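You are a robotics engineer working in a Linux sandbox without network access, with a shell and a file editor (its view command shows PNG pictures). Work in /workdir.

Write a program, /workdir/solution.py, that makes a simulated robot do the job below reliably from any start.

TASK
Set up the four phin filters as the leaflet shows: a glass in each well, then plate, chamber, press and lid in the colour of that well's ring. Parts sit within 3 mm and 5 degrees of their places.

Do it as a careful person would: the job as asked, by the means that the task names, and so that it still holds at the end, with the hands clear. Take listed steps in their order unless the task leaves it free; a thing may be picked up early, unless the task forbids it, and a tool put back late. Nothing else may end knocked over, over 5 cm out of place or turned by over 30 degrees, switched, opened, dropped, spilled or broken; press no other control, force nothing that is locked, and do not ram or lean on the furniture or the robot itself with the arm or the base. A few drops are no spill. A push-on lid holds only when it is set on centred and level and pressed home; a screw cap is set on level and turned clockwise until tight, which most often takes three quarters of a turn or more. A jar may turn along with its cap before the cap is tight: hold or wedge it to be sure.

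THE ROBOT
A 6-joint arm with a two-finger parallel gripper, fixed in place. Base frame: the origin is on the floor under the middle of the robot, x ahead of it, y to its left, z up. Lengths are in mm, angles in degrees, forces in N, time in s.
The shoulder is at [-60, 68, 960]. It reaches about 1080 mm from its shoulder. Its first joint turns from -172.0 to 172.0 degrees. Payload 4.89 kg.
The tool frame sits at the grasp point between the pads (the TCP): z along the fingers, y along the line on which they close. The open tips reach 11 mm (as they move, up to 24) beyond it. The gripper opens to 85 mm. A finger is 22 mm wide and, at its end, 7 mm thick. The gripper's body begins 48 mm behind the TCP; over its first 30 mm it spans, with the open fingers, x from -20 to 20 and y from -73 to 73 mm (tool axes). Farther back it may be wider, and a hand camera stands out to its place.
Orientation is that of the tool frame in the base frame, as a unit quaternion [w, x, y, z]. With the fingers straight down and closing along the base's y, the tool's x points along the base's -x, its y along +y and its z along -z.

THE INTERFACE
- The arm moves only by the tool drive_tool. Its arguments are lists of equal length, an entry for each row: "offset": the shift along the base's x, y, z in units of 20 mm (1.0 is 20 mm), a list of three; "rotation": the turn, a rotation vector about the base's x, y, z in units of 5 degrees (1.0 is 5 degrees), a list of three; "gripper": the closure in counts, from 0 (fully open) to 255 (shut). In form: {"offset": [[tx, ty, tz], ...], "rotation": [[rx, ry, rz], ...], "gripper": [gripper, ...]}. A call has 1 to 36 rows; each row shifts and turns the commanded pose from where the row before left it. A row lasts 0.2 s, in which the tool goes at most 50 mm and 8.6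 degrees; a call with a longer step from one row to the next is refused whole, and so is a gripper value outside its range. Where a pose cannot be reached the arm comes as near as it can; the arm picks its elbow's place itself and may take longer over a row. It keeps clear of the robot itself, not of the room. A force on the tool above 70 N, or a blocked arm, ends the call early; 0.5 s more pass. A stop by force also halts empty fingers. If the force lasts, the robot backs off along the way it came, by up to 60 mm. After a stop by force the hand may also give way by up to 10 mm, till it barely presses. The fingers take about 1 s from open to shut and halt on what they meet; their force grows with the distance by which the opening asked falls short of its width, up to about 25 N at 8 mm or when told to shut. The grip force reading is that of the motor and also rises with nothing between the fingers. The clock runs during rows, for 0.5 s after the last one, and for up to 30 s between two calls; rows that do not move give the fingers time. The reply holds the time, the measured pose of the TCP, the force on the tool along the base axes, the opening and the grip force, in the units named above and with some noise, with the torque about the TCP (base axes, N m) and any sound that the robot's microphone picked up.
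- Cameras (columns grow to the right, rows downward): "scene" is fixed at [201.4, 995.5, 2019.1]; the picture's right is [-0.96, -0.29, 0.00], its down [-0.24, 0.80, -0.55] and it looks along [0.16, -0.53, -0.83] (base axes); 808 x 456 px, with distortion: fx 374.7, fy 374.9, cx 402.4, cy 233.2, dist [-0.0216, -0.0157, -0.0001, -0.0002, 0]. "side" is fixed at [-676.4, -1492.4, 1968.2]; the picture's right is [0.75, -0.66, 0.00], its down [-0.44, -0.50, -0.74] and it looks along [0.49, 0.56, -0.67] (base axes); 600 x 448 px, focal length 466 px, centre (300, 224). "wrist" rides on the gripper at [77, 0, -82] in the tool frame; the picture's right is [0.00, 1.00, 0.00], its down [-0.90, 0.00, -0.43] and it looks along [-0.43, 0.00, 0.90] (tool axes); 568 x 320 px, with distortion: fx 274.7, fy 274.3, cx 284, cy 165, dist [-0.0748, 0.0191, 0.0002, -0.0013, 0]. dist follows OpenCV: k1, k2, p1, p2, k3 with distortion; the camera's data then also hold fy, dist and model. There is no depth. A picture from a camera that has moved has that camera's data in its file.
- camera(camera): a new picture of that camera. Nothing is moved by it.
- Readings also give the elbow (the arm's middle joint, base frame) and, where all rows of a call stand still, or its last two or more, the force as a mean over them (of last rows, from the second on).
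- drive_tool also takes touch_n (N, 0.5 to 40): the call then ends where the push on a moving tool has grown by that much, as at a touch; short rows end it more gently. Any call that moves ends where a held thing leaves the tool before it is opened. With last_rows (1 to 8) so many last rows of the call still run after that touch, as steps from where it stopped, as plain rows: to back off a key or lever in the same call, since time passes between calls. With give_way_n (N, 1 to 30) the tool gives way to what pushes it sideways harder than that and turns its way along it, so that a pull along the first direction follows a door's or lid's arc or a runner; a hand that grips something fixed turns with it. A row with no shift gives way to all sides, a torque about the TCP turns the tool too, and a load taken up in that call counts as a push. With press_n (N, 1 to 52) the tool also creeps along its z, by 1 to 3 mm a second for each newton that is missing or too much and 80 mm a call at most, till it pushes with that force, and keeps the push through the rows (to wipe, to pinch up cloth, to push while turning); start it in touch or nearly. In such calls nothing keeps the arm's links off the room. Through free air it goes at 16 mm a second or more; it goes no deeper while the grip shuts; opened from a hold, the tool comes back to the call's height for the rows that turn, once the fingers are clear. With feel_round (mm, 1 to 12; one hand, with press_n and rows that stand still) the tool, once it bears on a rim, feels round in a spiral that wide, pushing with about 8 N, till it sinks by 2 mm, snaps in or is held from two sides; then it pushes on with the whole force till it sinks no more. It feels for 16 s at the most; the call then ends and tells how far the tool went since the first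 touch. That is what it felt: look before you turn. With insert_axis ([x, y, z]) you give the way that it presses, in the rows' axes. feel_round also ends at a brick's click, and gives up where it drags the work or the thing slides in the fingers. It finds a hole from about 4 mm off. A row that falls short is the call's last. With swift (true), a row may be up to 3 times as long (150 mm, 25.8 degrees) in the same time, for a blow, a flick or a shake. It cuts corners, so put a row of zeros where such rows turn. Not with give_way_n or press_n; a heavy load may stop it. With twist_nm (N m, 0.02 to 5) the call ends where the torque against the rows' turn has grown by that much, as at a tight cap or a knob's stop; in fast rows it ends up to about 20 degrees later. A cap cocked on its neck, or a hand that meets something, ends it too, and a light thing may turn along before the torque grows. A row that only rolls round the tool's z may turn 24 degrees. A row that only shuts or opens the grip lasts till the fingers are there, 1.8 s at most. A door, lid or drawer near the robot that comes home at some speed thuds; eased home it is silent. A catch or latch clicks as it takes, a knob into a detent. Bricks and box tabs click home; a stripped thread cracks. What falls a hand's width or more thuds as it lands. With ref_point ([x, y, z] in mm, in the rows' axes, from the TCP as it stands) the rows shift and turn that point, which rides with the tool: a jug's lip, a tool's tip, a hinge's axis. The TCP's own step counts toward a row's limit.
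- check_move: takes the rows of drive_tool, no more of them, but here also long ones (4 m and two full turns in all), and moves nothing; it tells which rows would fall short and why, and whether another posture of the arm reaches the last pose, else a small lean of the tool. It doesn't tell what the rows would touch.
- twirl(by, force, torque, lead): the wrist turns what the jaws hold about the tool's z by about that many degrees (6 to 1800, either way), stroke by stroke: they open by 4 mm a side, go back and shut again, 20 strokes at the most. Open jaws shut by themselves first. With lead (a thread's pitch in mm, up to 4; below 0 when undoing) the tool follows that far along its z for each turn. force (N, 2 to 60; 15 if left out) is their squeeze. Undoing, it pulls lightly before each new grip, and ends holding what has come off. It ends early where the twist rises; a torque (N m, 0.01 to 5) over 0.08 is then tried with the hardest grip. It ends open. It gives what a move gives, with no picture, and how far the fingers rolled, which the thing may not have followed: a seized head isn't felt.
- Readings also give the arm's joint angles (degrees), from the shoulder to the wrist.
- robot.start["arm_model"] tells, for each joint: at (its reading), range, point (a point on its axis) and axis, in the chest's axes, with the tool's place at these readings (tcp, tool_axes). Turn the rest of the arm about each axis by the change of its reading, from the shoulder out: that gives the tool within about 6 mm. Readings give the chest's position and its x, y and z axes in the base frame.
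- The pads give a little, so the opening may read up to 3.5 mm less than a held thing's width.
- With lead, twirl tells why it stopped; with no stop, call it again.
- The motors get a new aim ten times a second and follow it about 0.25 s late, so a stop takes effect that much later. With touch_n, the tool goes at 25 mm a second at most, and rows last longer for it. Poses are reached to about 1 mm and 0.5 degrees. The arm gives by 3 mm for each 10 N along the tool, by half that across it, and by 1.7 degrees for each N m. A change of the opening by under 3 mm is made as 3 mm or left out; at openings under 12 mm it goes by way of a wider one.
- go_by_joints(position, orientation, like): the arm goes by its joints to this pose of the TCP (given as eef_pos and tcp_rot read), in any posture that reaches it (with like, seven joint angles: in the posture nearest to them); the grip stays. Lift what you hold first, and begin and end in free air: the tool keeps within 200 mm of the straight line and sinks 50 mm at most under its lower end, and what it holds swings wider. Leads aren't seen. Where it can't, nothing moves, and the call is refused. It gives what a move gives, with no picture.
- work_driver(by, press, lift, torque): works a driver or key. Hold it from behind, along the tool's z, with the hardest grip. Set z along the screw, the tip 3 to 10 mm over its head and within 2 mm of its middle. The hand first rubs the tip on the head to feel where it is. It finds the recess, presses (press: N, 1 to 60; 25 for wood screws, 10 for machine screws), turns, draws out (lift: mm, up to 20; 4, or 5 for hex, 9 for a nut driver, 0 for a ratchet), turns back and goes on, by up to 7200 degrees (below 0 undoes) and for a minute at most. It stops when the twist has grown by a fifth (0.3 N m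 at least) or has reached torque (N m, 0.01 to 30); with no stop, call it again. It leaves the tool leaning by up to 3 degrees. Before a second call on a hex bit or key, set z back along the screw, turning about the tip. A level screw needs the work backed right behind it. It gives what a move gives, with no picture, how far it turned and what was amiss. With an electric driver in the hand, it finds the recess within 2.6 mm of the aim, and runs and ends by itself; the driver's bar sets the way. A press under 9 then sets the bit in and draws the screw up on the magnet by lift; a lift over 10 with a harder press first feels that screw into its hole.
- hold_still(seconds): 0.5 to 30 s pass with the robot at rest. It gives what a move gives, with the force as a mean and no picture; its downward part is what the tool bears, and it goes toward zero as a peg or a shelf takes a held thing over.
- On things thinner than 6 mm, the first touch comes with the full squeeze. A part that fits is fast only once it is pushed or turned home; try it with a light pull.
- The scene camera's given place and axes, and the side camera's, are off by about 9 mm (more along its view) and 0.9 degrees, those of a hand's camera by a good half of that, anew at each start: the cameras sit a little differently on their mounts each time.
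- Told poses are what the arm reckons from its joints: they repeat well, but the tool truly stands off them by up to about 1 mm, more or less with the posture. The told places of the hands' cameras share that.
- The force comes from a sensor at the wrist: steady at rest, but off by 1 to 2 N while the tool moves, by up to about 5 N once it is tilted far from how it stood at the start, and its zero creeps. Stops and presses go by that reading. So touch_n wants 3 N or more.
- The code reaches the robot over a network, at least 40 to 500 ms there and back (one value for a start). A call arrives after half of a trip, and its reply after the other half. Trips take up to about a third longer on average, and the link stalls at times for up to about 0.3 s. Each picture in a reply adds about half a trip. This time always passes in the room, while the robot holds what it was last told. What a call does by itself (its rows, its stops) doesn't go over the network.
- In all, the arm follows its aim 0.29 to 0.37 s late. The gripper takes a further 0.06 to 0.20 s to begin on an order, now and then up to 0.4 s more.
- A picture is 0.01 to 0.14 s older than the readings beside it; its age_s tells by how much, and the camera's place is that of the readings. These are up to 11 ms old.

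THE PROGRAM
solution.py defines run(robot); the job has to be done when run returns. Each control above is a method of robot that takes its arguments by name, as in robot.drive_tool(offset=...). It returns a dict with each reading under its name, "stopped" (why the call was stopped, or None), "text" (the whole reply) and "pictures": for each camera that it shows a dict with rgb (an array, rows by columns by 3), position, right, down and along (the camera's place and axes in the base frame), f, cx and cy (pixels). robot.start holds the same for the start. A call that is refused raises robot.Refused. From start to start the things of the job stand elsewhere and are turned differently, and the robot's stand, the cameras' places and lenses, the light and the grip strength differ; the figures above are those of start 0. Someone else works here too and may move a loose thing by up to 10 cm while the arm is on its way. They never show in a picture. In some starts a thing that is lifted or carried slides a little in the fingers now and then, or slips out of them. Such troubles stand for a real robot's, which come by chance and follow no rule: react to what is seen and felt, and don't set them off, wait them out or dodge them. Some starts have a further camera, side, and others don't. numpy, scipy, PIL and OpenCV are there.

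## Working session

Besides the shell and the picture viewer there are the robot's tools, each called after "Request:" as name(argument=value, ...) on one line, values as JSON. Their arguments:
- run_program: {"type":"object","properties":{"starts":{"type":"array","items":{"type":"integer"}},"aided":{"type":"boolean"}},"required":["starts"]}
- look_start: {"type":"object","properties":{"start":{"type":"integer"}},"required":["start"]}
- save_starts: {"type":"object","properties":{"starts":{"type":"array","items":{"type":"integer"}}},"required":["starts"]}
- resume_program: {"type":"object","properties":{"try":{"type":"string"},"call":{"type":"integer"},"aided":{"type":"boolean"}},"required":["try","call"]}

Start 0 reads:
time_s: 0.0
eef_pos: [206.7, 532.3, 1036.1]
tcp_rot: [0.0, 0.0, 1.0, 0.0]
force: [0.0, 0.0, 0.0]
moment: [0.0, 0.0, 0.0]
gripper_width: 85.2
finger_force: 0.0
joint angles: [60.6, 7.8, 0.0, 97.5, 105.2, 90.0, 60.6]
elbow: [82.0, 52.9, 1380.9]
chest position: [0.1, 0.2, 960.1]
chest axes: [[1.0, 0.0, 0.0], [0.0, 1.0, 0.0], [0.0, 0.0, 1.0]]
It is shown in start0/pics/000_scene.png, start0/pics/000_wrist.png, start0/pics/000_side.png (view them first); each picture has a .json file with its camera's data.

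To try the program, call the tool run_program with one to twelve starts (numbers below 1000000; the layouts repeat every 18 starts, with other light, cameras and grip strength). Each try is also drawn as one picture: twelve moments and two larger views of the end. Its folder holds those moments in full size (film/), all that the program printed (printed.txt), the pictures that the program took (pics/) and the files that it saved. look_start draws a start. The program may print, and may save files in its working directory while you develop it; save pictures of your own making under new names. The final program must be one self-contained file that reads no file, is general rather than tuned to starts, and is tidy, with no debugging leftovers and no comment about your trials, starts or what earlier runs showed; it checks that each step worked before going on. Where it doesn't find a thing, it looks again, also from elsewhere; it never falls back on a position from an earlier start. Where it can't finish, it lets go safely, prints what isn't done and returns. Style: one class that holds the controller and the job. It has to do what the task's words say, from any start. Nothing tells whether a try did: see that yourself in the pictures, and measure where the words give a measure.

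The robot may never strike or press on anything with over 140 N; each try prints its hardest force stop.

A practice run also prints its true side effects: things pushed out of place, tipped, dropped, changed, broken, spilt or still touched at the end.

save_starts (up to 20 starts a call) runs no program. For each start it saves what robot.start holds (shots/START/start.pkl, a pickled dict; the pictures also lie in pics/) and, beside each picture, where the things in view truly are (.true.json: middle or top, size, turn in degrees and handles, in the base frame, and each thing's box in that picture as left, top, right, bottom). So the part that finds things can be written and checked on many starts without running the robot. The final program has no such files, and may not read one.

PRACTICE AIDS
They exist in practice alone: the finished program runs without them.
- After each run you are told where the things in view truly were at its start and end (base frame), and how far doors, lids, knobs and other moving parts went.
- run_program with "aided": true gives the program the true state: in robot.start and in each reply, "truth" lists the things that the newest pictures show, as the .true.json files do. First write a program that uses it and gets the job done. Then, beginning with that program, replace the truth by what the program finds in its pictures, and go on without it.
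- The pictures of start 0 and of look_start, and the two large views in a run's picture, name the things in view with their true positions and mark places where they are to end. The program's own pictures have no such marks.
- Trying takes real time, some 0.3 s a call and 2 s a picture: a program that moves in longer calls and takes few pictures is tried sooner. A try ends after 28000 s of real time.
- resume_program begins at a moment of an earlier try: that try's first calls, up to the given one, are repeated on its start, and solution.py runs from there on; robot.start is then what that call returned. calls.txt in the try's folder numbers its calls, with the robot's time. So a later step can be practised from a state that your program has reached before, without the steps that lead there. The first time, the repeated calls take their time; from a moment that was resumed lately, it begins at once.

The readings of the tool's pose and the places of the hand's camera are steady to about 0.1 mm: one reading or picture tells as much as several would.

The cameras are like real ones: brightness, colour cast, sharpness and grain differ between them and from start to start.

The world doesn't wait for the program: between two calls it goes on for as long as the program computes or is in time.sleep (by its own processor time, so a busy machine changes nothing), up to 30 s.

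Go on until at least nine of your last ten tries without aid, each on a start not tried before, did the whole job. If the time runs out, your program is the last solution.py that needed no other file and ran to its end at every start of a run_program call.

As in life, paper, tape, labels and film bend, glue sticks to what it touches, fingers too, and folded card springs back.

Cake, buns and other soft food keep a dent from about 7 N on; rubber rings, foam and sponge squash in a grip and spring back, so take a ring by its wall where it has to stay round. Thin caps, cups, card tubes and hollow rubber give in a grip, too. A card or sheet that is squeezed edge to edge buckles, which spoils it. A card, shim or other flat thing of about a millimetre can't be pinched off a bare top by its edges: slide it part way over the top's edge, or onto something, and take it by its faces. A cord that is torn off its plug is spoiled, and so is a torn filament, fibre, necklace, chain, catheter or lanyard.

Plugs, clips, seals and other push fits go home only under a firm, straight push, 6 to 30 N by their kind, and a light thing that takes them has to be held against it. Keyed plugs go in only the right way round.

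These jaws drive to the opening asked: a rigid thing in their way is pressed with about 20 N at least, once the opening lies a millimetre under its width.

```bash
cd /workdir; ls -laR . | head -50; for f in start0/pics/*.json; do echo $f; cat $f; echo; done; nproc; free -g; python3 -c "import cv2, scipy, numpy; print(cv2.__version__, scipy.__version__, numpy.__version__)"
```

```text
.:
total 16
drwxr-xr-x  4 agent agent 4096 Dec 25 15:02 .
drwxr-xr-x 22 root  root  4096 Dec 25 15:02 ..
drwxr-xr-x  2 agent agent 4096 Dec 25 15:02 pics
drwxr-xr-x  3 agent agent 4096 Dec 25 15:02 start0

./pics:
total 8
drwxr-xr-x 2 agent agent 4096 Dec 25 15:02 .
drwxr-xr-x 4 agent agent 4096 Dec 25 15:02 ..

./start0:
total 12
drwxr-xr-x 3 agent agent 4096 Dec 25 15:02 .
drwxr-xr-x 4 agent agent 4096 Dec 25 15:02 ..
drwxr-xr-x 2 agent agent 4096 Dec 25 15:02 pics

./start0/pics:
total 1168
drwxr-xr-x 2 agent agent   4096 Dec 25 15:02 .
drwxr-xr-x 3 agent agent   4096 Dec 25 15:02 ..
-rw-r--r-- 1 agent agent    276 Jan  1  1970 000_scene.json
-rw-r--r-- 1 agent agent 535662 Jan  1  1970 000_scene.png
-rw-r--r-- 1 agent agent    199 Jan  1  1970 000_side.json
-rw-r--r-- 1 agent agent 417696 Jan  1  1970 000_side.png
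-rw-r--r-- 1 agent agent    273 Jan  1  1970 000_wrist.json
-rw-r--r-- 1 agent agent 220289 Jan  1  1970 000_wrist.png
start0/pics/000_scene.json
{"position": [201.4, 995.5, 2019.1], "right": [-0.958, -0.2868, 0.0], "down": [-0.239, 0.7984, -0.5526], "along": [0.1585, -0.5294, -0.8334], "f": 374.7, "cx": 402.4, "cy": 233.2, "fy": 374.9, "dist": [-0.0216, -0.0157, -0.0001, -0.0002, 0], "model": "radial", "age_s": 0.049}
start0/pics/000_side.json
{"position": [-676.4, -1492.4, 1968.2], "right": [0.7484, -0.6633, 0.0], "down": [-0.4436, -0.5006, -0.7434], "along": [0.4931, 0.5563, -0.6689], "f": 466.0, "cx": 300.0, "cy": 224.0, "age_s": 0.048}
start0/pics/000_wrist.json
{"position": [129.9, 531.1, 1117.2], "right": [-0.0004, 1.0, -0.0011], "down": [0.9028, 0.0008, 0.4299], "along": [0.4299, -0.0009, -0.9028], "f": 274.7, "cx": 284.0, "cy": 165.0, "fy": 274.3, "dist": [-0.0748, 0.0191, 0.0002, -0.0013, 0], "model": "radial", "age_s": 0.04}
2
               total        used        free      shared  buff/cache   available
Mem:               3           0           3           0           0           3
Swap:              0           0           0
4.12.0 1.16.1 2.3.5
```

View /workdir/start0/pics/000_scene.png

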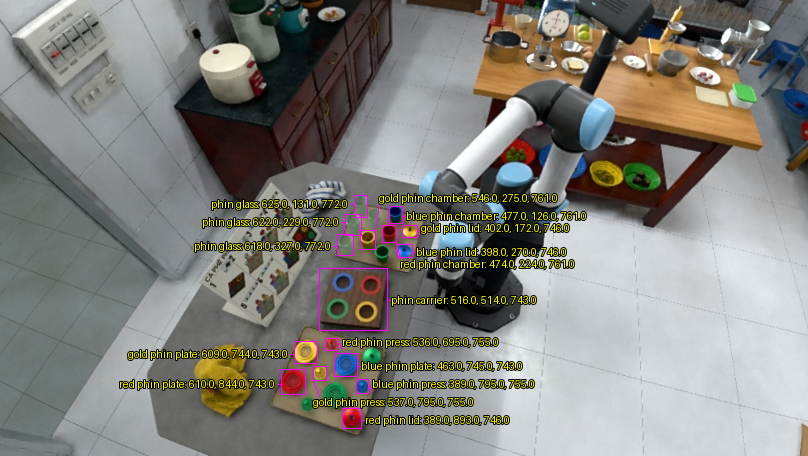

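View /workdir/start0/pics/000_wrist.png

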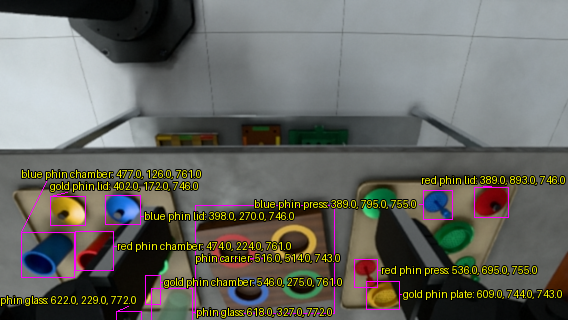

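View /workdir/start0/pics/000_side.png

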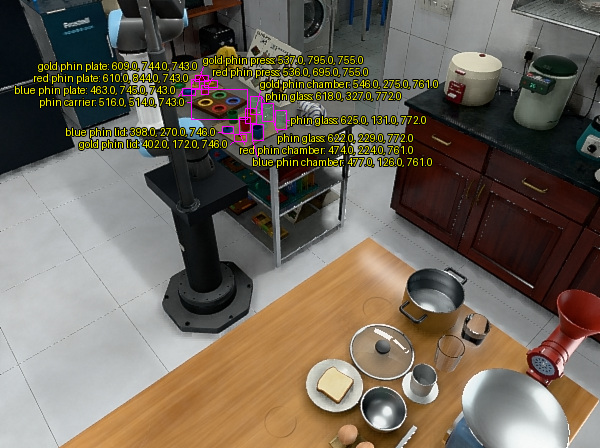

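Request:
save_starts(starts=[0,1,2,3,4,5,6,7,8,9,10,11,12,13,14,15,16,17])

```text
shots/0: start.pkl, pics/000_scene.true.json, pics/000_wrist.true.json, pics/000_side.true.json
shots/1: start.pkl, pics/000_scene.true.json, pics/000_wrist.true.json, pics/000_side.true.json
shots/2: start.pkl, pics/000_scene.true.json, pics/000_wrist.true.json, pics/000_side.true.json
shots/3: start.pkl, pics/000_scene.true.json, pics/000_wrist.true.json, pics/000_side.true.json
shots/4: start.pkl, pics/000_scene.true.json, pics/000_wrist.true.json, pics/000_side.true.json
shots/5: start.pkl, pics/000_scene.true.json, pics/000_wrist.true.json, pics/000_side.true.json
shots/6: start.pkl, pics/000_scene.true.json, pics/000_wrist.true.json, pics/000_side.true.json
shots/7: start.pkl, pics/000_scene.true.json, pics/000_wrist.true.json, pics/000_side.true.json
shots/8: start.pkl, pics/000_scene.true.json, pics/000_wrist.true.json, pics/000_side.true.json
shots/9: start.pkl, pics/000_scene.true.json, pics/000_wrist.true.json, pics/000_side.true.json
shots/10: start.pkl, pics/000_scene.true.json, pics/000_wrist.true.json, pics/000_side.true.json
shots/11: start.pkl, pics/000_scene.true.json, pics/000_wrist.true.json, pics/000_side.true.json
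shots/12: start.pkl, pics/000_scene.true.json, pics/000_wrist.true.json, pics/000_side.true.json
shots/13: start.pkl, pics/000_scene.true.json, pics/000_wrist.true.json, pics/000_side.true.json
shots/14: start.pkl, pics/000_scene.true.json, pics/000_wrist.true.json, pics/000_side.true.json
shots/15: start.pkl, pics/000_scene.true.json, pics/000_wrist.true.json, pics/000_side.true.json
shots/16: start.pkl, pics/000_scene.true.json, pics/000_wrist.true.json, pics/000_side.true.json
shots/17: start.pkl, pics/000_scene.true.json, pics/000_wrist.true.json, pics/000_side.true.json
```

```bash
cd /workdir; ls -R shots/0; cat shots/0/pics/000_scene.true.json; echo; python3 -c "
import pickle
s=pickle.load(open('shots/0/start.pkl','rb'))
for k,v in s.items():
    if k=='pictures':
        for c,p in v.items():
            print(c,{a:(b.shape if a=='rgb' else b) for a,b in p.items()})
    else: print(k,v)
"
```

```text
shots/0:
pics
start.pkl

shots/0/pics:
000_scene.json
000_scene.png
000_scene.true.json
000_side.json
000_side.png
000_side.true.json
000_wrist.json
000_wrist.png
000_wrist.true.json
{"time_s": 0.0, "things": [{"name": "phin carrier", "centre": [516.0, 514.0, 743.0], "size": [210.0, 210.0, 26.0], "yaw": 100.0, "tilt": 0, "foot_top_z": [730.0, 756.0], "box": [319, 268, 387, 330]}, {"name": "phin glass", "centre": [618.0, 327.0, 772.0], "size": [57.0, 56.0, 75.0], "yaw": -88.0, "tilt": 0, "foot_top_z": [734.0, 809.0], "box": [337, 234, 353, 255]}, {"name": "red phin plate", "centre": [610.0, 844.0, 743.0], "size": [76.0, 76.0, 18.0], "yaw": -90.0, "tilt": 0, "foot_top_z": [734.0, 752.0], "box": [281, 369, 305, 394]}, {"name": "red phin chamber", "centre": [474.0, 224.0, 761.0], "size": [52.0, 51.0, 54.0], "yaw": -88.0, "tilt": 0, "foot_top_z": [734.0, 788.0], "box":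 [382, 225, 396, 242]}, {"name": "red phin press", "centre": [536.0, 695.0, 755.0], "size": [42.0, 42.0, 42.0], "yaw": -90.0, "tilt": 0, "foot_top_z": [734.0, 776.0], "box": [325, 338, 338, 350]}, {"name": "red phin lid", "centre": [389.0, 893.0, 746.0], "size": [58.0, 58.0, 24.0], "yaw": -90.0, "tilt": 0, "foot_top_z": [734.0, 758.0], "box": [342, 408, 361, 428]}, {"name": "phin glass", "centre": [622.0, 229.0, 772.0], "size": [57.0, 56.0, 75.0], "yaw": -88.0, "tilt": 0, "foot_top_z": [734.0, 809.0], "box": [345, 214, 361, 235]}, {"name": "gold phin plate", "centre": [609.0, 744.0, 743.0], "size": [76.0, 76.0, 18.0], "yaw": -90.0, "tilt": 0, "foot_top_z": [734.0, 752.0], "box": [294, 341, 317, 363]}, {"name": "gold phin chamber", "centre": [546.0, 275.0, 761.0], "size": [52.0, 51.0, 54.0], "yaw": -88.0, "tilt": 0, "foot_top_z": [734.0, 788.0], "box": [360, 230, 375, 249]}, {"name": "gold phin press", "centre": [537.0, 795.0, 755.0], "size": [42.0, 42.0, 42.0], "yaw": -90.0, "tilt": 0, "foot_top_z": [734.0, 776.0], "box": [313, 366, 326, 380]}, {"name": "gold phin lid", "centre": [402.0, 172.0, 746.0], "size": [58.0, 58.0, 24.0], "yaw": -88.0, "tilt": 0, "foot_top_z": [734.0, 758.0], "box": [402, 225, 417, 237]}, {"name": "phin glass", "centre": [625.0, 131.0, 772.0], "size": [57.0, 56.0, 75.0], "yaw": -88.0, "tilt": 0, "foot_top_z": [734.0, 809.0], "box": [354, 195, 367, 217]}, {"name": "blue phin plate", "centre": [463.0, 745.0, 743.0], "size": [76.0, 76.0, 18.0], "yaw": -90.0, "tilt": 0, "foot_top_z": [734.0, 752.0], "box": [334, 353, 357, 376]}, {"name": "blue phin chamber", "centre": [477.0, 126.0, 761.0], "size": [52.0, 51.0, 54.0], "yaw": -88.0, "tilt": 0, "foot_top_z": [734.0, 788.0], "box": [389, 206, 402, 223]}, {"name": "blue phin press", "centre": [389.0, 795.0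, 755.0], "size": [42.0, 42.0, 42.0], "yaw": -90.0, "tilt": 0, "foot_top_z": [734.0, 776.0], "box": [356, 379, 368, 393]}, {"name": "blue phin lid", "centre": [398.0, 270.0, 746.0], "size": [58.0, 58.0, 24.0], "yaw": -88.0, "tilt": 0, "foot_top_z": [734.0, 758.0], "box": [397, 244, 412, 257]}]}
stopped None
text time_s: 0.0
eef_pos: [206.7, 532.3, 1036.1]
tcp_rot: [0.0, 0.0, 1.0, 0.0]
force: [0.0, 0.0, 0.0]
moment: [0.0, 0.0, 0.0]
gripper_width: 85.2
finger_force: 0.0
joint angles: [60.6, 7.8, 0.0, 97.5, 105.2, 90.0, 60.6]
elbow: [82.0, 52.9, 1380.9]
chest position: [0.1, 0.2, 960.1]
chest axes: [[1.0, 0.0, 0.0], [0.0, 1.0, 0.0], [0.0, 0.0, 1.0]]
time_s 0.0
eef_pos [206.7, 532.3, 1036.1]
tcp_rot [0.0, 0.0, 1.0, 0.0]
force [0.0, 0.0, 0.0]
moment [0.0, 0.0, 0.0]
gripper_width 85.2
finger_force 0.0
joint angles [60.6, 7.8, 0.0, 97.5, 105.2, 90.0, 60.6]
elbow [82.0, 52.9, 1380.9]
chest position [0.1, 0.2, 960.1]
chest axes [[1.0, 0.0, 0.0], [0.0, 1.0, 0.0], [0.0, 0.0, 1.0]]
scene {'position': array([ 201.4,  995.5, 2019.1]), 'right': array([-0.958 , -0.2868,  0.    ]), 'down': array([-0.239 ,  0.7984, -0.5526]), 'along': array([ 0.1585, -0.5294, -0.8334]), 'f': 374.7, 'cx': 402.4, 'cy': 233.2, 'fy': 374.9, 'dist': array([-0.0216, -0.0157, -0.0001, -0.0002,  0.    ]), 'model': 'radial', 'age_s': 0.049, 'rgb': (456, 808, 3)}
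wrist {'position': array([ 129.9,  531.1, 1117.2]), 'right': array([-4.0e-04,  1.0e+00, -1.1e-03]), 'down': array([9.028e-01, 8.000e-04, 4.299e-01]), 'along': array([ 4.299e-01, -9.000e-04, -9.028e-01]), 'f': 274.7, 'cx': 284.0, 'cy': 165.0, 'fy': 274.3, 'dist': array([-0.0748,  0.0191,  0.0002, -0.0013,  0.    ]), 'model': 'radial', 'age_s': 0.04, 'rgb': (320, 568, 3)}
side {'position': array([ -676.4, -1492.4,  1968.2]), 'right': array([ 0.7484, -0.6633,  0.    ]), 'down': array([-0.4436, -0.5006, -0.7434]), 'along': array([ 0.4931,  0.5563, -0.6689]), 'f': 466.0, 'cx': 300.0, 'cy': 224.0, 'age_s': 0.048, 'rgb': (448, 600, 3)}
arm_model {'at': [60.55, 7.76, 0.0, 97.47, 105.22, 90.0, 60.55], 'range': [[-170.0, 170.0], [-95.0, 112.0], [0.0, 0.0], [2.0, 164.0], [-66.0, 273.0], [-170.0, 170.0], [-175.0, 175.0]], 'point': [[60.0, 0.0, 0.0], [-60.2, 67.8, 0.0], [-60.2, 67.8, 0.0], [82.1, 53.4, 421.1], [268.0, 382.8, 318.2], [157.5, 445.2, 318.2], [206.6, 532.3, 218.1]], 'axis': [[0.0, 0.0, 1.0], [-0.8708, 0.4916, 0.0], [0.0, 0.0, 0.0], [-0.8708, 0.4916, 0.0], [0.8708, -0.4916, 0.0], [-0.4916, -0.8708, 0.0001], [-0.0001, -0.0001, -1.0]], 'slides': [False, False, False, False, False, False, False], 'tcp': [206.6, 532.3, 76.1], 'tool_axes': [[-1.0, 0.0, 0.0001], [0.0, 1.0, -0.0001], [-0.0001, -0.0001, -1.0]]}
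```

```bash
cd /workdir; cat > listing.py <<'E'
import json,sys,pickle
for s in range(18):
    T={}
    for c in ['scene','wrist','side']:
        try: j=json.load(open(f'shots/{s}/pics/000_{c}.true.json'))
        except: continue
        for t in j['things']:
            T[(t['name'],tuple(t['centre']))]=t
    st=pickle.load(open(f'shots/{s}/start.pkl','rb'))
    print('start',s,st['eef_pos'],st['tcp_rot'],st['chest position'],st['joint angles'],list(st['pictures']), st['pictures']['scene']['position'], st['arm_model']['point'][1])
    for k in sorted(T):
        t=T[k]; print('   ',t['name'],t['centre'],t['size'],t['yaw'],t['tilt'],t['foot_top_z'],{a:b for a,b in t.items() if a not in('name','centre','size','yaw','tilt','foot_top_z','box')})
E
python3 listing.py | head -120; python3 listing.py | grep -A0 -E 'start|carrier'
```

```text
start 0 [206.7, 532.3, 1036.1] [0.0, 0.0, 1.0, 0.0] [0.1, 0.2, 960.1] [60.6, 7.8, 0.0, 97.5, 105.2, 90.0, 60.6] ['scene', 'wrist', 'side'] [ 201.4  995.5 2019.1] [-60.2, 67.8, 0.0]
    blue phin chamber [477.0, 126.0, 761.0] [52.0, 51.0, 54.0] -88.0 0 [734.0, 788.0] {}
    blue phin lid [398.0, 270.0, 746.0] [58.0, 58.0, 24.0] -88.0 0 [734.0, 758.0] {}
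    blue phin plate [463.0, 745.0, 743.0] [76.0, 76.0, 18.0] -90.0 0 [734.0, 752.0] {}
    blue phin press [389.0, 795.0, 755.0] [42.0, 42.0, 42.0] -90.0 0 [734.0, 776.0] {}
    gold phin chamber [546.0, 275.0, 761.0] [52.0, 51.0, 54.0] -88.0 0 [734.0, 788.0] {}
    gold phin lid [402.0, 172.0, 746.0] [58.0, 58.0, 24.0] -88.0 0 [734.0, 758.0] {}
    gold phin plate [609.0, 744.0, 743.0] [76.0, 76.0, 18.0] -90.0 0 [734.0, 752.0] {}
    gold phin press [537.0, 795.0, 755.0] [42.0, 42.0, 42.0] -90.0 0 [734.0, 776.0] {}
    phin carrier [516.0, 514.0, 743.0] [210.0, 210.0, 26.0] 100.0 0 [730.0, 756.0] {}
    phin glass [618.0, 327.0, 772.0] [57.0, 56.0, 75.0] -88.0 0 [734.0, 809.0] {}
    phin glass [622.0, 229.0, 772.0] [57.0, 56.0, 75.0] -88.0 0 [734.0, 809.0] {}
    phin glass [625.0, 131.0, 772.0] [57.0, 56.0, 75.0] -88.0 0 [734.0, 809.0] {}
    red phin chamber [474.0, 224.0, 761.0] [52.0, 51.0, 54.0] -88.0 0 [734.0, 788.0] {}
    red phin lid [389.0, 893.0, 746.0] [58.0, 58.0, 24.0] -90.0 0 [734.0, 758.0] {}
    red phin plate [610.0, 844.0, 743.0] [76.0, 76.0, 18.0] -90.0 0 [734.0, 752.0] {}
    red phin press [536.0, 695.0, 755.0] [42.0, 42.0, 42.0] -90.0 0 [734.0, 776.0] {}
start 1 [517.7, 214.4, 1016.2] [0.0, 0.0, 1.0, 0.0] [0.0, -0.1, 960.1] [9.7, 2.2, 0.0, 106.6, 108.8, 90.0, 9.7] ['scene', 'wrist', 'side'] [-423.   622.9 2021.2] [36.7, 136.0, 0.0]
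    blue phin chamber [456.0, 32.0, 761.0] [52.0, 51.0, 54.0] -92.0 0 [734.0, 788.0] {}
    blue phin lid [388.0, 182.0, 746.0] [58.0, 58.0, 24.0] -92.0 0 [734.0, 758.0] {}
    blue phin plate [467.0, 650.0, 743.0] [76.0, 76.0, 18.0] -90.0 0 [734.0, 752.0] {}
    blue phin press [392.0, 700.0, 755.0] [42.0, 42.0, 42.0] -90.0 0 [734.0, 776.0] {}
    gold phin chamber [536.0, 176.0, 761.0] [52.0, 51.0, 54.0] -92.0 0 [734.0, 788.0] {}
    gold phin lid [384.0, 84.0, 746.0] [58.0, 58.0, 24.0] -92.0 0 [734.0, 758.0] {}
    gold phin plate [613.0, 650.0, 743.0] [76.0, 76.0, 18.0] -90.0 0 [734.0, 752.0] {}
    gold phin press [540.0, 700.0, 755.0] [42.0, 42.0, 42.0] -90.0 0 [734.0, 776.0] {}
    phin carrier [588.0, 418.0, 743.0] [210.0, 210.0, 26.0] -84.0 0 [730.0, 756.0] {}
    phin glass [604.0, 26.0, 772.0] [57.0, 56.0, 75.0] -92.0 0 [734.0, 809.0] {}
    phin glass [608.0, 124.0, 772.0] [57.0, 56.0, 75.0] -92.0 0 [734.0, 809.0] {}
    phin glass [612.0, 222.0, 772.0] [57.0, 56.0, 75.0] -92.0 0 [734.0, 809.0] {}
    red phin chamber [460.0, 130.0, 761.0] [52.0, 51.0, 54.0] -92.0 0 [734.0, 788.0] {}
    red phin lid [392.0, 798.0, 746.0] [58.0, 58.0, 24.0] -90.0 0 [734.0, 758.0] {}
    red phin plate [613.0, 750.0, 743.0] [76.0, 76.0, 18.0] -90.0 0 [734.0, 752.0] {}
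    red phin press [540.0, 600.0, 755.0] [42.0, 42.0, 42.0] -90.0 0 [734.0, 776.0] {}
start 2 [164.8, 515.4, 1021.7] [0.0, 0.0, 1.0, 0.0] [0.1, -0.2, 960.0] [63.7, 4.8, 0.0, 103.0, 107.8, 90.0, 63.8] ['scene', 'wrist', 'side'] [ -927.3 -1897.7  2158.1] [-63.8, 61.0, 0.0]
    blue phin chamber [450.0, -22.0, 761.0] [52.0, 51.0, 54.0] -93.0 0 [734.0, 788.0] {}
    blue phin lid [384.0, 129.0, 746.0] [58.0, 58.0, 24.0] -93.0 0 [734.0, 758.0] {}
    blue phin plate [466.0, 595.0, 743.0] [76.0, 76.0, 18.0] -91.0 0 [734.0, 752.0] {}
    blue phin press [392.0, 646.0, 755.0] [42.0, 42.0, 42.0] -91.0 0 [734.0, 776.0] {}
    gold phin chamber [531.0, 121.0, 761.0] [52.0, 51.0, 54.0] -93.0 0 [734.0, 788.0] {}
    gold phin lid [379.0, 31.0, 746.0] [58.0, 58.0, 24.0] -93.0 0 [734.0, 758.0] {}
    gold phin plate [612.0, 591.0, 743.0] [76.0, 76.0, 18.0] -91.0 0 [734.0, 752.0] {}
    gold phin press [540.0, 643.0, 755.0] [42.0, 42.0, 42.0] -91.0 0 [734.0, 776.0] {}
    phin carrier [524.0, 370.0, 743.0] [210.0, 210.0, 26.0] -94.0 0 [730.0, 756.0] {}
    phin glass [598.0, -29.0, 772.0] [57.0, 56.0, 75.0] -93.0 0 [734.0, 809.0] {}
    phin glass [603.0, 68.0, 772.0] [57.0, 56.0, 75.0] -93.0 0 [734.0, 809.0] {}
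    phin glass [608.0, 166.0, 772.0] [57.0, 56.0, 75.0] -93.0 0 [734.0, 809.0] {}
    red phin chamber [455.0, 76.0, 761.0] [52.0, 51.0, 54.0] -93.0 0 [734.0, 788.0] {}
    red phin lid [394.0, 744.0, 746.0] [58.0, 58.0, 24.0] -91.0 0 [734.0, 758.0] {}
    red phin plate [614.0, 691.0, 743.0] [76.0, 76.0, 18.0] -91.0 0 [734.0, 752.0] {}
    red phin press [537.0, 543.0, 755.0] [42.0, 42.0, 42.0] -91.0 0 [734.0, 776.0] {}
start 3 [528.7, 185.9, 1034.4] [0.0, 0.0, 1.0, 0.0] [-0.0, 0.0, 959.9] [6.2, 1.2, 0.0, 104.8, 106.1, 90.0, 6.2] ['scene', 'wrist', 'side'] [-315.1  928.8 1853.5] [45.1, 137.2, 0.0]
    blue phin chamber [475.0, 71.0, 761.0] [52.0, 51.0, 54.0] -89.0 0 [734.0, 788.0] {}
    blue phin lid [397.0, 216.0, 746.0] [58.0, 58.0, 24.0] -89.0 0 [734.0, 758.0] {}
    blue phin plate [475.0, 700.0, 743.0] [76.0, 76.0, 18.0] -96.0 0 [734.0, 752.0] {}
    blue phin press [405.0, 757.0, 755.0] [42.0, 42.0, 42.0] -96.0 0 [734.0, 776.0] {}
    gold phin chamber [545.0, 219.0, 761.0] [52.0, 51.0, 54.0] -89.0 0 [734.0, 788.0] {}
    gold phin lid [400.0, 118.0, 746.0] [58.0, 58.0, 24.0] -89.0 0 [734.0, 758.0] {}
    gold phin plate [620.0, 686.0, 743.0] [76.0, 76.0, 18.0] -96.0 0 [734.0, 752.0] {}
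    gold phin press [552.0, 743.0, 755.0] [42.0, 42.0, 42.0] -96.0 0 [734.0, 776.0] {}
    phin carrier [531.0, 466.0, 743.0] [210.0, 210.0, 26.0] -93.0 0 [730.0, 756.0] {}
    phin glass [618.0, 270.0, 772.0] [57.0, 56.0, 75.0] -89.0 0 [734.0, 809.0] {}
    phin glass [621.0, 172.0, 772.0] [57.0, 56.0, 75.0] -89.0 0 [734.0, 809.0] {}
    phin glass [623.0, 74.0, 772.0] [57.0, 56.0, 75.0] -89.0 0 [734.0, 809.0] {}
    red phin chamber [473.0, 169.0, 761.0] [52.0, 51.0, 54.0] -89.0 0 [734.0, 788.0] {}
    red phin lid [415.0, 855.0, 746.0] [58.0, 58.0, 24.0] -96.0 0 [734.0, 758.0] {}
    red phin plate [630.0, 786.0, 743.0] [76.0, 76.0, 18.0] -96.0 0 [734.0, 752.0] {}
    red phin press [543.0, 643.0, 755.0] [42.0, 42.0, 42.0] -96.0 0 [734.0, 776.0] {}
start 4 [552.0, 95.2, 1051.0] [0.0, 0.0, 1.0, 0.0] [0.1, 0.0, 959.9] [-4.6, 0.3, 0.0, 103.3, 103.6, 90.0, -4.6] ['scene', 'wrist', 'side'] [-303.2 1285.5 1915.3] [71.0, 137.6, 0.0]
    blue phin chamber [518.0, 35.0, 761.0] [52.0, 51.0, 54.0] -91.0 0 [734.0, 788.0] {}
    blue phin lid [448.0, 184.0, 746.0] [58.0, 58.0, 24.0] -91.0 0 [734.0, 758.0] {}
    blue phin plate [504.0, 657.0, 743.0] [76.0, 76.0, 18.0] -95.0 0 [734.0, 752.0] {}
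    blue phin press [433.0, 713.0, 755.0] [42.0, 42.0, 42.0] -95.0 0 [734.0, 776.0] {}
    gold phin chamber [596.0, 180.0, 761.0] [52.0, 51.0, 54.0] -91.0 0 [734.0, 788.0] {}
    gold phin lid [445.0, 86.0, 746.0] [58.0, 58.0, 24.0] -91.0 0 [734.0, 758.0] {}
    gold phin plate [650.0, 646.0, 743.0] [76.0, 76.0, 18.0] -95.0 0 [734.0, 752.0] {}
    gold phin press [581.0, 701.0, 755.0] [42.0, 42.0, 42.0] -95.0 0 [734.0, 776.0] {}
    phin carrier [583.0, 429.0, 743.0] [210.0, 210.0, 26.0] -87.0 0 [730.0, 756.0] {}
    phin glass [666.0, 31.0, 772.0] [57.0, 56.0, 75.0] -91.0 0 [734.0, 809.0] {}
    phin glass [668.0, 129.0, 772.0] [57.0, 56.0, 75.0] -91.0 0 [734.0, 809.0] {}
    phin glass [671.0, 227.0, 772.0] [57.0, 56.0, 75.0] -91.0 0 [734.0, 809.0] {}
    red phin chamber [520.0, 133.0, 761.0] [52.0, 51.0, 54.0] -91.0 0 [734.0, 788.0] {}
    red phin lid [441.0, 810.0, 746.0] [58.0, 58.0, 24.0] -95.0 0 [734.0, 758.0] {}
    red phin plate [658.0, 745.0, 743.0] [76.0, 76.0, 18.0] -95.0 0 [734.0, 752.0] {}
    red phin press [573.0, 601.0, 755.0] [42.0, 42.0, 42.0] -95.0 0 [734.0, 776.0] {}
start 5 [371.8, 528.4, 987.7] [0.0, 0.0, 1.0, 0.0] [0.2, -0.0, 960.1] [46.9, 17.9, 0.0, 92.2, 110.1, 90.0, 46.9] ['scene', 'wrist', 'side'] [1398.5 -506.9 2185.7] [-40.7, 94.4, 0.0]
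    blue phin chamber [517.0, -12.0, 761.0] [52.0, 51.0, 54.0] -93.0 0 [734.0, 788.0] {}
    blue phin lid [451.0, 139.0, 746.0] [58.0, 58.0, 24.0] -93.0 0 [734.0, 758.0] {}
    blue phin plate [518.0, 598.0, 743.0] [76.0, 76.0, 18.0] -97.0 0 [734.0, 752.0] {}
    blue phin press [450.0, 656.0, 755.0] [42.0, 42.0, 42.0] -97.0 0 [734.0, 776.0] {}
    gold phin chamber [599.0, 131.0, 761.0] [52.0, 51.0, 54.0] -93.0 0 [734.0, 788.0] {}
    gold phin lid [446.0, 41.0, 746.0] [58.0, 58.0, 24.0] -93.0 0 [734.0, 758.0] {}
    gold phin plate [663.0, 581.0, 743.0] [76.0, 76.0, 18.0] -97.0 0 [734.0, 752.0] {}
    gold phin press [597.0, 639.0, 755.0] [42.0, 42.0, 42.0] -97.0 0 [734.0, 776.0] {}
    phin carrier [559.0, 362.0, 743.0] [210.0, 210.0, 26.0] 88.0 0 [730.0, 756.0] {}
    phin glass [665.0, -20.0, 772.0] [57.0, 56.0, 75.0] -93.0 0 [734.0, 809.0] {}
    phin glass [670.0, 78.0, 772.0] [57.0, 56.0, 75.0] -93.0 0 [734.0, 809.0] {}
    phin glass [675.0, 176.0, 772.0] [57.0, 56.0, 75.0] -93.0 0 [734.0, 809.0] {}
    red phin chamber [522.0, 86.0, 761.0] [52.0, 51.0, 54.0] -93.0 0 [734.0, 788.0] {}
    red phin lid [461.0, 753.0, 746.0] [58.0, 58.0, 24.0] -97.0 0 [734.0, 758.0] {}
    red phin plate [675.0, 680.0, 743.0] [76.0, 76.0, 18.0] -97.0 0 [734.0, 752.0] {}
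    red phin press [585.0, 540.0, 755.0] [42.0, 42.0, 42.0] -97.0 0 [734.0, 776.0] {}
start 6 [529.3, 181.3, 1044.0] [0.002, -0.001, 1.0, 0.0] [-0.1, -0.2, 960.0] [5.7, 0.6, 0.0, 104.0, 104.9, 90.0, 5.5] ['scene', 'wrist', 'side'] [-339.5  534.1 2110.8] [46.3, 137.3, 0.0]
    blue phin chamber [510.0, 26.0, 761.0] [52.0, 51.0, 54.0] -90.0 0 [734.0, 788.0] {}
    blue phin lid [435.0, 173.0, 746.0] [58.0, 58.0, 24.0] -90.0 0 [734.0, 758.0] {}
    blue phin plate [517.0, 650.0, 743.0] [76.0, 76.0, 18.0] -90.0 0 [734.0, 752.0] {}
    blue phin press [442.0, 700.0, 755.0] [42.0, 42.0, 42.0] -90.0 0 [734.0, 776.0] {}
    gold phin chamber [583.0, 173.0, 761.0] [52.0, 51.0, 54.0] -90.0 0 [734.0, 788.0] {}
    gold phin lid [436.0, 75.0, 746.0] [58.0, 58.0, 24.0] -90.0 0 [734.0, 758.0] {}
    gold phin plate [663.0, 650.0, 743.0] [76.0, 76.0, 18.0] -90.0 0 [734.0, 752.0] {}
    gold phin press [589.0, 728.0, 755.0] [42.0, 42.0, 42.0] 89.0 0 [734.0, 776.0] {}
    phin carrier [623.0, 410.0, 743.0] [210.0, 210.0, 26.0] 97.0 0 [730.0, 756.0] {}
    phin glass [657.0, 222.0, 772.0] [57.0, 56.0, 75.0] -90.0 0 [734.0, 809.0] {}
    phin glass [658.0, 26.0, 772.0] [57.0, 56.0, 75.0] -90.0 0 [734.0, 809.0] {}
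    phin glass [658.0, 124.0, 772.0] [57.0, 56.0, 75.0] -90.0 0 [734.0, 809.0] {}
    red phin chamber [510.0, 124.0, 761.0] [52.0, 51.0, 54.0] -90.0 0 [734.0, 788.0] {}
    red phin lid [442.0, 798.0, 746.0] [58.0, 58.0, 24.0] -90.0 0 [734.0, 758.0] {}
    red phin plate [663.0, 750.0, 743.0] [76.0, 76.0, 18.0] -90.0 0 [734.0, 752.0] {}
    red phin press [590.0, 600.0, 755.0] [42.0, 42.0, 42.0] -90.0 0 [734.0, 776.0] {}
start 7 [323.7, 303.2, 1006.9] [0.0, 0.0, 1.0, 0.0] [-0.0, -0.0, 959.7] [29.5, -12.5, 0.0, 121.3, 108.7, 90.0, 29.5] ['scene', 'wrist', 'side'] [  97.2  627.2 2227.6] [-8.0, 120.1, 0.0]
start 0 [206.7, 532.3, 1036.1] [0.0, 0.0, 1.0, 0.0] [0.1, 0.2, 960.1] [60.6, 7.8, 0.0, 97.5, 105.2, 90.0, 60.6] ['scene', 'wrist', 'side'] [ 201.4  995.5 2019.1] [-60.2, 67.8, 0.0]
--
    phin carrier [516.0, 514.0, 743.0] [210.0, 210.0, 26.0] 100.0 0 [730.0, 756.0] {}
--
start 1 [517.7, 214.4, 1016.2] [0.0, 0.0, 1.0, 0.0] [0.0, -0.1, 960.1] [9.7, 2.2, 0.0, 106.6, 108.8, 90.0, 9.7] ['scene', 'wrist', 'side'] [-423.   622.9 2021.2] [36.7, 136.0, 0.0]
--
    phin carrier [588.0, 418.0, 743.0] [210.0, 210.0, 26.0] -84.0 0 [730.0, 756.0] {}
--
start 2 [164.8, 515.4, 1021.7] [0.0, 0.0, 1.0, 0.0] [0.1, -0.2, 960.0] [63.7, 4.8, 0.0, 103.0, 107.8, 90.0, 63.8] ['scene', 'wrist', 'side'] [ -927.3 -1897.7  2158.1] [-63.8, 61.0, 0.0]
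--
    phin carrier [524.0, 370.0, 743.0] [210.0, 210.0, 26.0] -94.0 0 [730.0, 756.0] {}
--
start 3 [528.7, 185.9, 1034.4] [0.0, 0.0, 1.0, 0.0] [-0.0, 0.0, 959.9] [6.2, 1.2, 0.0, 104.8, 106.1, 90.0, 6.2] ['scene', 'wrist', 'side'] [-315.1  928.8 1853.5] [45.1, 137.2, 0.0]
--
    phin carrier [531.0, 466.0, 743.0] [210.0, 210.0, 26.0] -93.0 0 [730.0, 756.0] {}
--
start 4 [552.0, 95.2, 1051.0] [0.0, 0.0, 1.0, 0.0] [0.1, 0.0, 959.9] [-4.6, 0.3, 0.0, 103.3, 103.6, 90.0, -4.6] ['scene', 'wrist', 'side'] [-303.2 1285.5 1915.3] [71.0, 137.6, 0.0]
--
    phin carrier [583.0, 429.0, 743.0] [210.0, 210.0, 26.0] -87.0 0 [730.0, 756.0] {}
--
start 5 [371.8, 528.4, 987.7] [0.0, 0.0, 1.0, 0.0] [0.2, -0.0, 960.1] [46.9, 17.9, 0.0, 92.2, 110.1, 90.0, 46.9] ['scene', 'wrist', 'side'] [1398.5 -506.9 2185.7] [-40.7, 94.4, 0.0]
--
    phin carrier [559.0, 362.0, 743.0] [210.0, 210.0, 26.0] 88.0 0 [730.0, 756.0] {}
--
start 6 [529.3, 181.3, 1044.0] [0.002, -0.001, 1.0, 0.0] [-0.1, -0.2, 960.0] [5.7, 0.6, 0.0, 104.0, 104.9, 90.0, 5.5] ['scene', 'wrist', 'side'] [-339.5  534.1 2110.8] [46.3, 137.3, 0.0]
--
    phin carrier [623.0, 410.0, 743.0] [210.0, 210.0, 26.0] 97.0 0 [730.0, 756.0] {}
--
start 7 [323.7, 303.2, 1006.9] [0.0, 0.0, 1.0, 0.0] [-0.0, -0.0, 959.7] [29.5, -12.5, 0.0, 121.3, 108.7, 90.0, 29.5] ['scene', 'wrist', 'side'] [  97.2  627.2 2227.6] [-8.0, 120.1, 0.0]
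--
    phin carrier [598.0, 432.0, 743.0] [210.0, 210.0, 26.0] -89.0 0 [730.0, 756.0] {}
--
start 8 [242.2, 587.0, 1009.4] [0.001, 0.0, 1.0, 0.0] [0.1, -0.1, 959.9] [60.2, 17.1, 0.0, 89.9, 107.1, 90.0, 60.2] ['scene', 'wrist', 'side'] [-904.5 1271.8 1405.1] [-59.7, 68.6, 0.0]
--
    phin carrier [540.0, 510.0, 743.0] [210.0, 210.0, 26.0] 7.0 0 [730.0, 756.0] {}
--
start 9 [561.7, 8.2, 980.8] [0.0, 0.0, 1.0, 0.0] [-0.0, -0.1, 960.0] [-14.6, 3.5, 0.0, 110.7, 114.3, 90.0, -14.6] ['scene', 'wrist', 'side'] [-292.8 1165.  2147.3] [94.7, 133.6, 0.0]
--
    phin carrier [577.0, 461.0, 743.0] [210.0, 210.0, 26.0] 174.0 0 [730.0, 756.0] {}
--
start 10 [277.4, 513.5, 981.0] [0.0, 0.0, 1.0, -0.001] [0.1, 0.0, 960.0] [53.2, 11.0, 0.0, 102.1, 113.1, 90.1, 53.1] ['scene', 'wrist', 'side'] [-957.1 1563.  1639.4] [-50.5, 82.7, 0.0]
--
    phin carrier [507.0, 421.0, 743.0] [210.0, 210.0, 26.0] -86.0 0 [730.0, 756.0] {}
--
start 11 [407.5, 214.9, 1024.1] [0.0, 0.0, 1.0, 0.0] [0.1, 0.1, 960.1] [12.6, -12.3, 0.0, 118.5, 106.1, 90.0, 12.6] ['scene', 'wrist', 'side'] [-379.9  824.3 2318.3] [30.0, 134.7, 0.0]
--
    phin carrier [650.0, 399.0, 743.0] [210.0, 210.0, 26.0] -88.0 0 [730.0, 756.0] {}
--
start 12 [467.3, 356.9, 1084.3] [0.001, 0.0, 1.0, 0.0] [-0.1, -0.1, 960.1] [26.9, 4.9, 0.0, 93.4, 98.4, 90.0, 26.9] ['scene', 'wrist', 'side'] [-304.2  387.8 2186. ] [-2.4, 123.1, 0.0]
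--
    phin carrier [603.0, 419.0, 743.0] [210.0, 210.0, 26.0] -7.0 0 [730.0, 756.0] {}
--
start 13 [427.4, 227.1, 1077.8] [0.001, 0.0, 1.0, -0.001] [-0.1, -0.1, 959.9] [13.7, -10.5, 0.0, 109.0, 98.7, 90.1, 13.7] ['scene', 'wrist', 'side'] [  37.7  610.2 2148.9] [27.3, 134.1, 0.0]
--
    phin carrier [686.0, 366.0, 743.0] [210.0, 210.0, 26.0] -172.0 0 [730.0, 756.0] {}
--
start 14 [474.5, 226.2, 1074.8] [0.0, 0.001, 1.0, 0.001] [-0.0, 0.0, 960.0] [12.1, -4.5, 0.0, 104.3, 99.8, 89.9, 12.2] ['scene', 'wrist', 'side'] [-461.1  409.  2144.7] [31.1, 134.9, 0.0]
--
    phin carrier [589.0, 464.0, 743.0] [210.0, 210.0, 26.0] -101.0 0 [730.0, 756.0] {}
--
start 15 [252.9, 525.2, 989.3] [-0.001, 0.001, 1.0, -0.001] [-0.0, 0.1, 959.9] [56.0, 10.8, 0.0, 101.0, 111.7, 90.0, 56.0] ['scene', 'wrist', 'side'] [-820.2  793.5 1156.4] [-54.4, 77.2, 0.0]
--
    phin carrier [618.0, 476.0, 743.0] [210.0, 210.0, 26.0] -85.0 0 [730.0, 756.0] {}
--
start 16 [534.7, 36.6, 987.4] [0.0, 0.0, 1.0, 0.0] [-0.0, -0.1, 960.0] [-11.9, -0.4, 0.0, 113.7, 113.3, 90.0, -11.9] ['scene', 'wrist', 'side'] [-783.1 1368.1 2131.6] [88.6, 135.0, 0.0]
--
    phin carrier [632.0, 406.0, 743.0] [210.0, 210.0, 26.0] -84.0 0 [730.0, 756.0] {}
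--
start 17 [233.8, 434.6, 988.8] [0.0, 0.0, 1.0, 0.001] [-0.1, -0.1, 959.9] [51.5, -1.6, 0.0, 114.8, 113.2, 90.0, 51.5] ['scene', 'wrist', 'side'] [-477.8  988.8 1318.1] [-48.1, 85.8, 0.0]
--
    phin carrier [689.0, 434.0, 743.0] [210.0, 210.0, 26.0] -92.0 0 [730.0, 756.0] {}Traceback (most recent call last):
  File "/workdir/listing.py", line 12, in <module>
    t=T[k]; print('   ',t['name'],t['centre'],t['size'],t['yaw'],t['tilt'],t['foot_top_z'],{a:b for a,b in t.items() if a not in('name','centre','size','yaw','tilt','foot_top_z','box')})
            ~~~~~^^^^^^^^^^^^^^^^^^^^^^^^^^^^^^^^^^^^^^^^^^^^^^^^^^^^^^^^^^^^^^^^^^^^^^^^^^^^^^^^^^^^^^^^^^^^^^^^^^^^^^^^^^^^^^^^^^^^^^^^^^^^^^^^^^^^^^^^^^^^^^^^^^^^^^^^^^^^^^^^^^^^^^^^^
BrokenPipeError: [Errno 32] Broken pipe
```

```bash
cd /workdir; mkdir -p v; python3 -c "
import cv2,numpy as np
ims=[cv2.imread(f'shots/{s}/pics/000_scene.png') for s in range(18)]
print([i.shape for i in ims])
ims=[cv2.resize(i,(808,456)) for i in ims]
for k in range(3):
    a=ims[6*k:6*k+6]
    cv2.imwrite(f'v/scenes{k}.png',np.vstack([np.hstack(a[2*i:2*i+2]) for i in range(3)]))
i=ims[0][160:456,130:460]
cv2.imwrite('v/z.png',cv2.resize(i,None,fx=4,fy=4,interpolation=cv2.INTER_CUBIC))
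"
```

```text
[(456, 808, 3), (456, 808, 3), (456, 808, 3), (456, 808, 3), (456, 808, 3), (456, 808, 3), (456, 808, 3), (456, 808, 3), (456, 808, 3), (456, 808, 3), (456, 808, 3), (456, 808, 3), (456, 808, 3), (456, 808, 3), (456, 808, 3), (456, 808, 3), (456, 808, 3), (456, 808, 3)]
```

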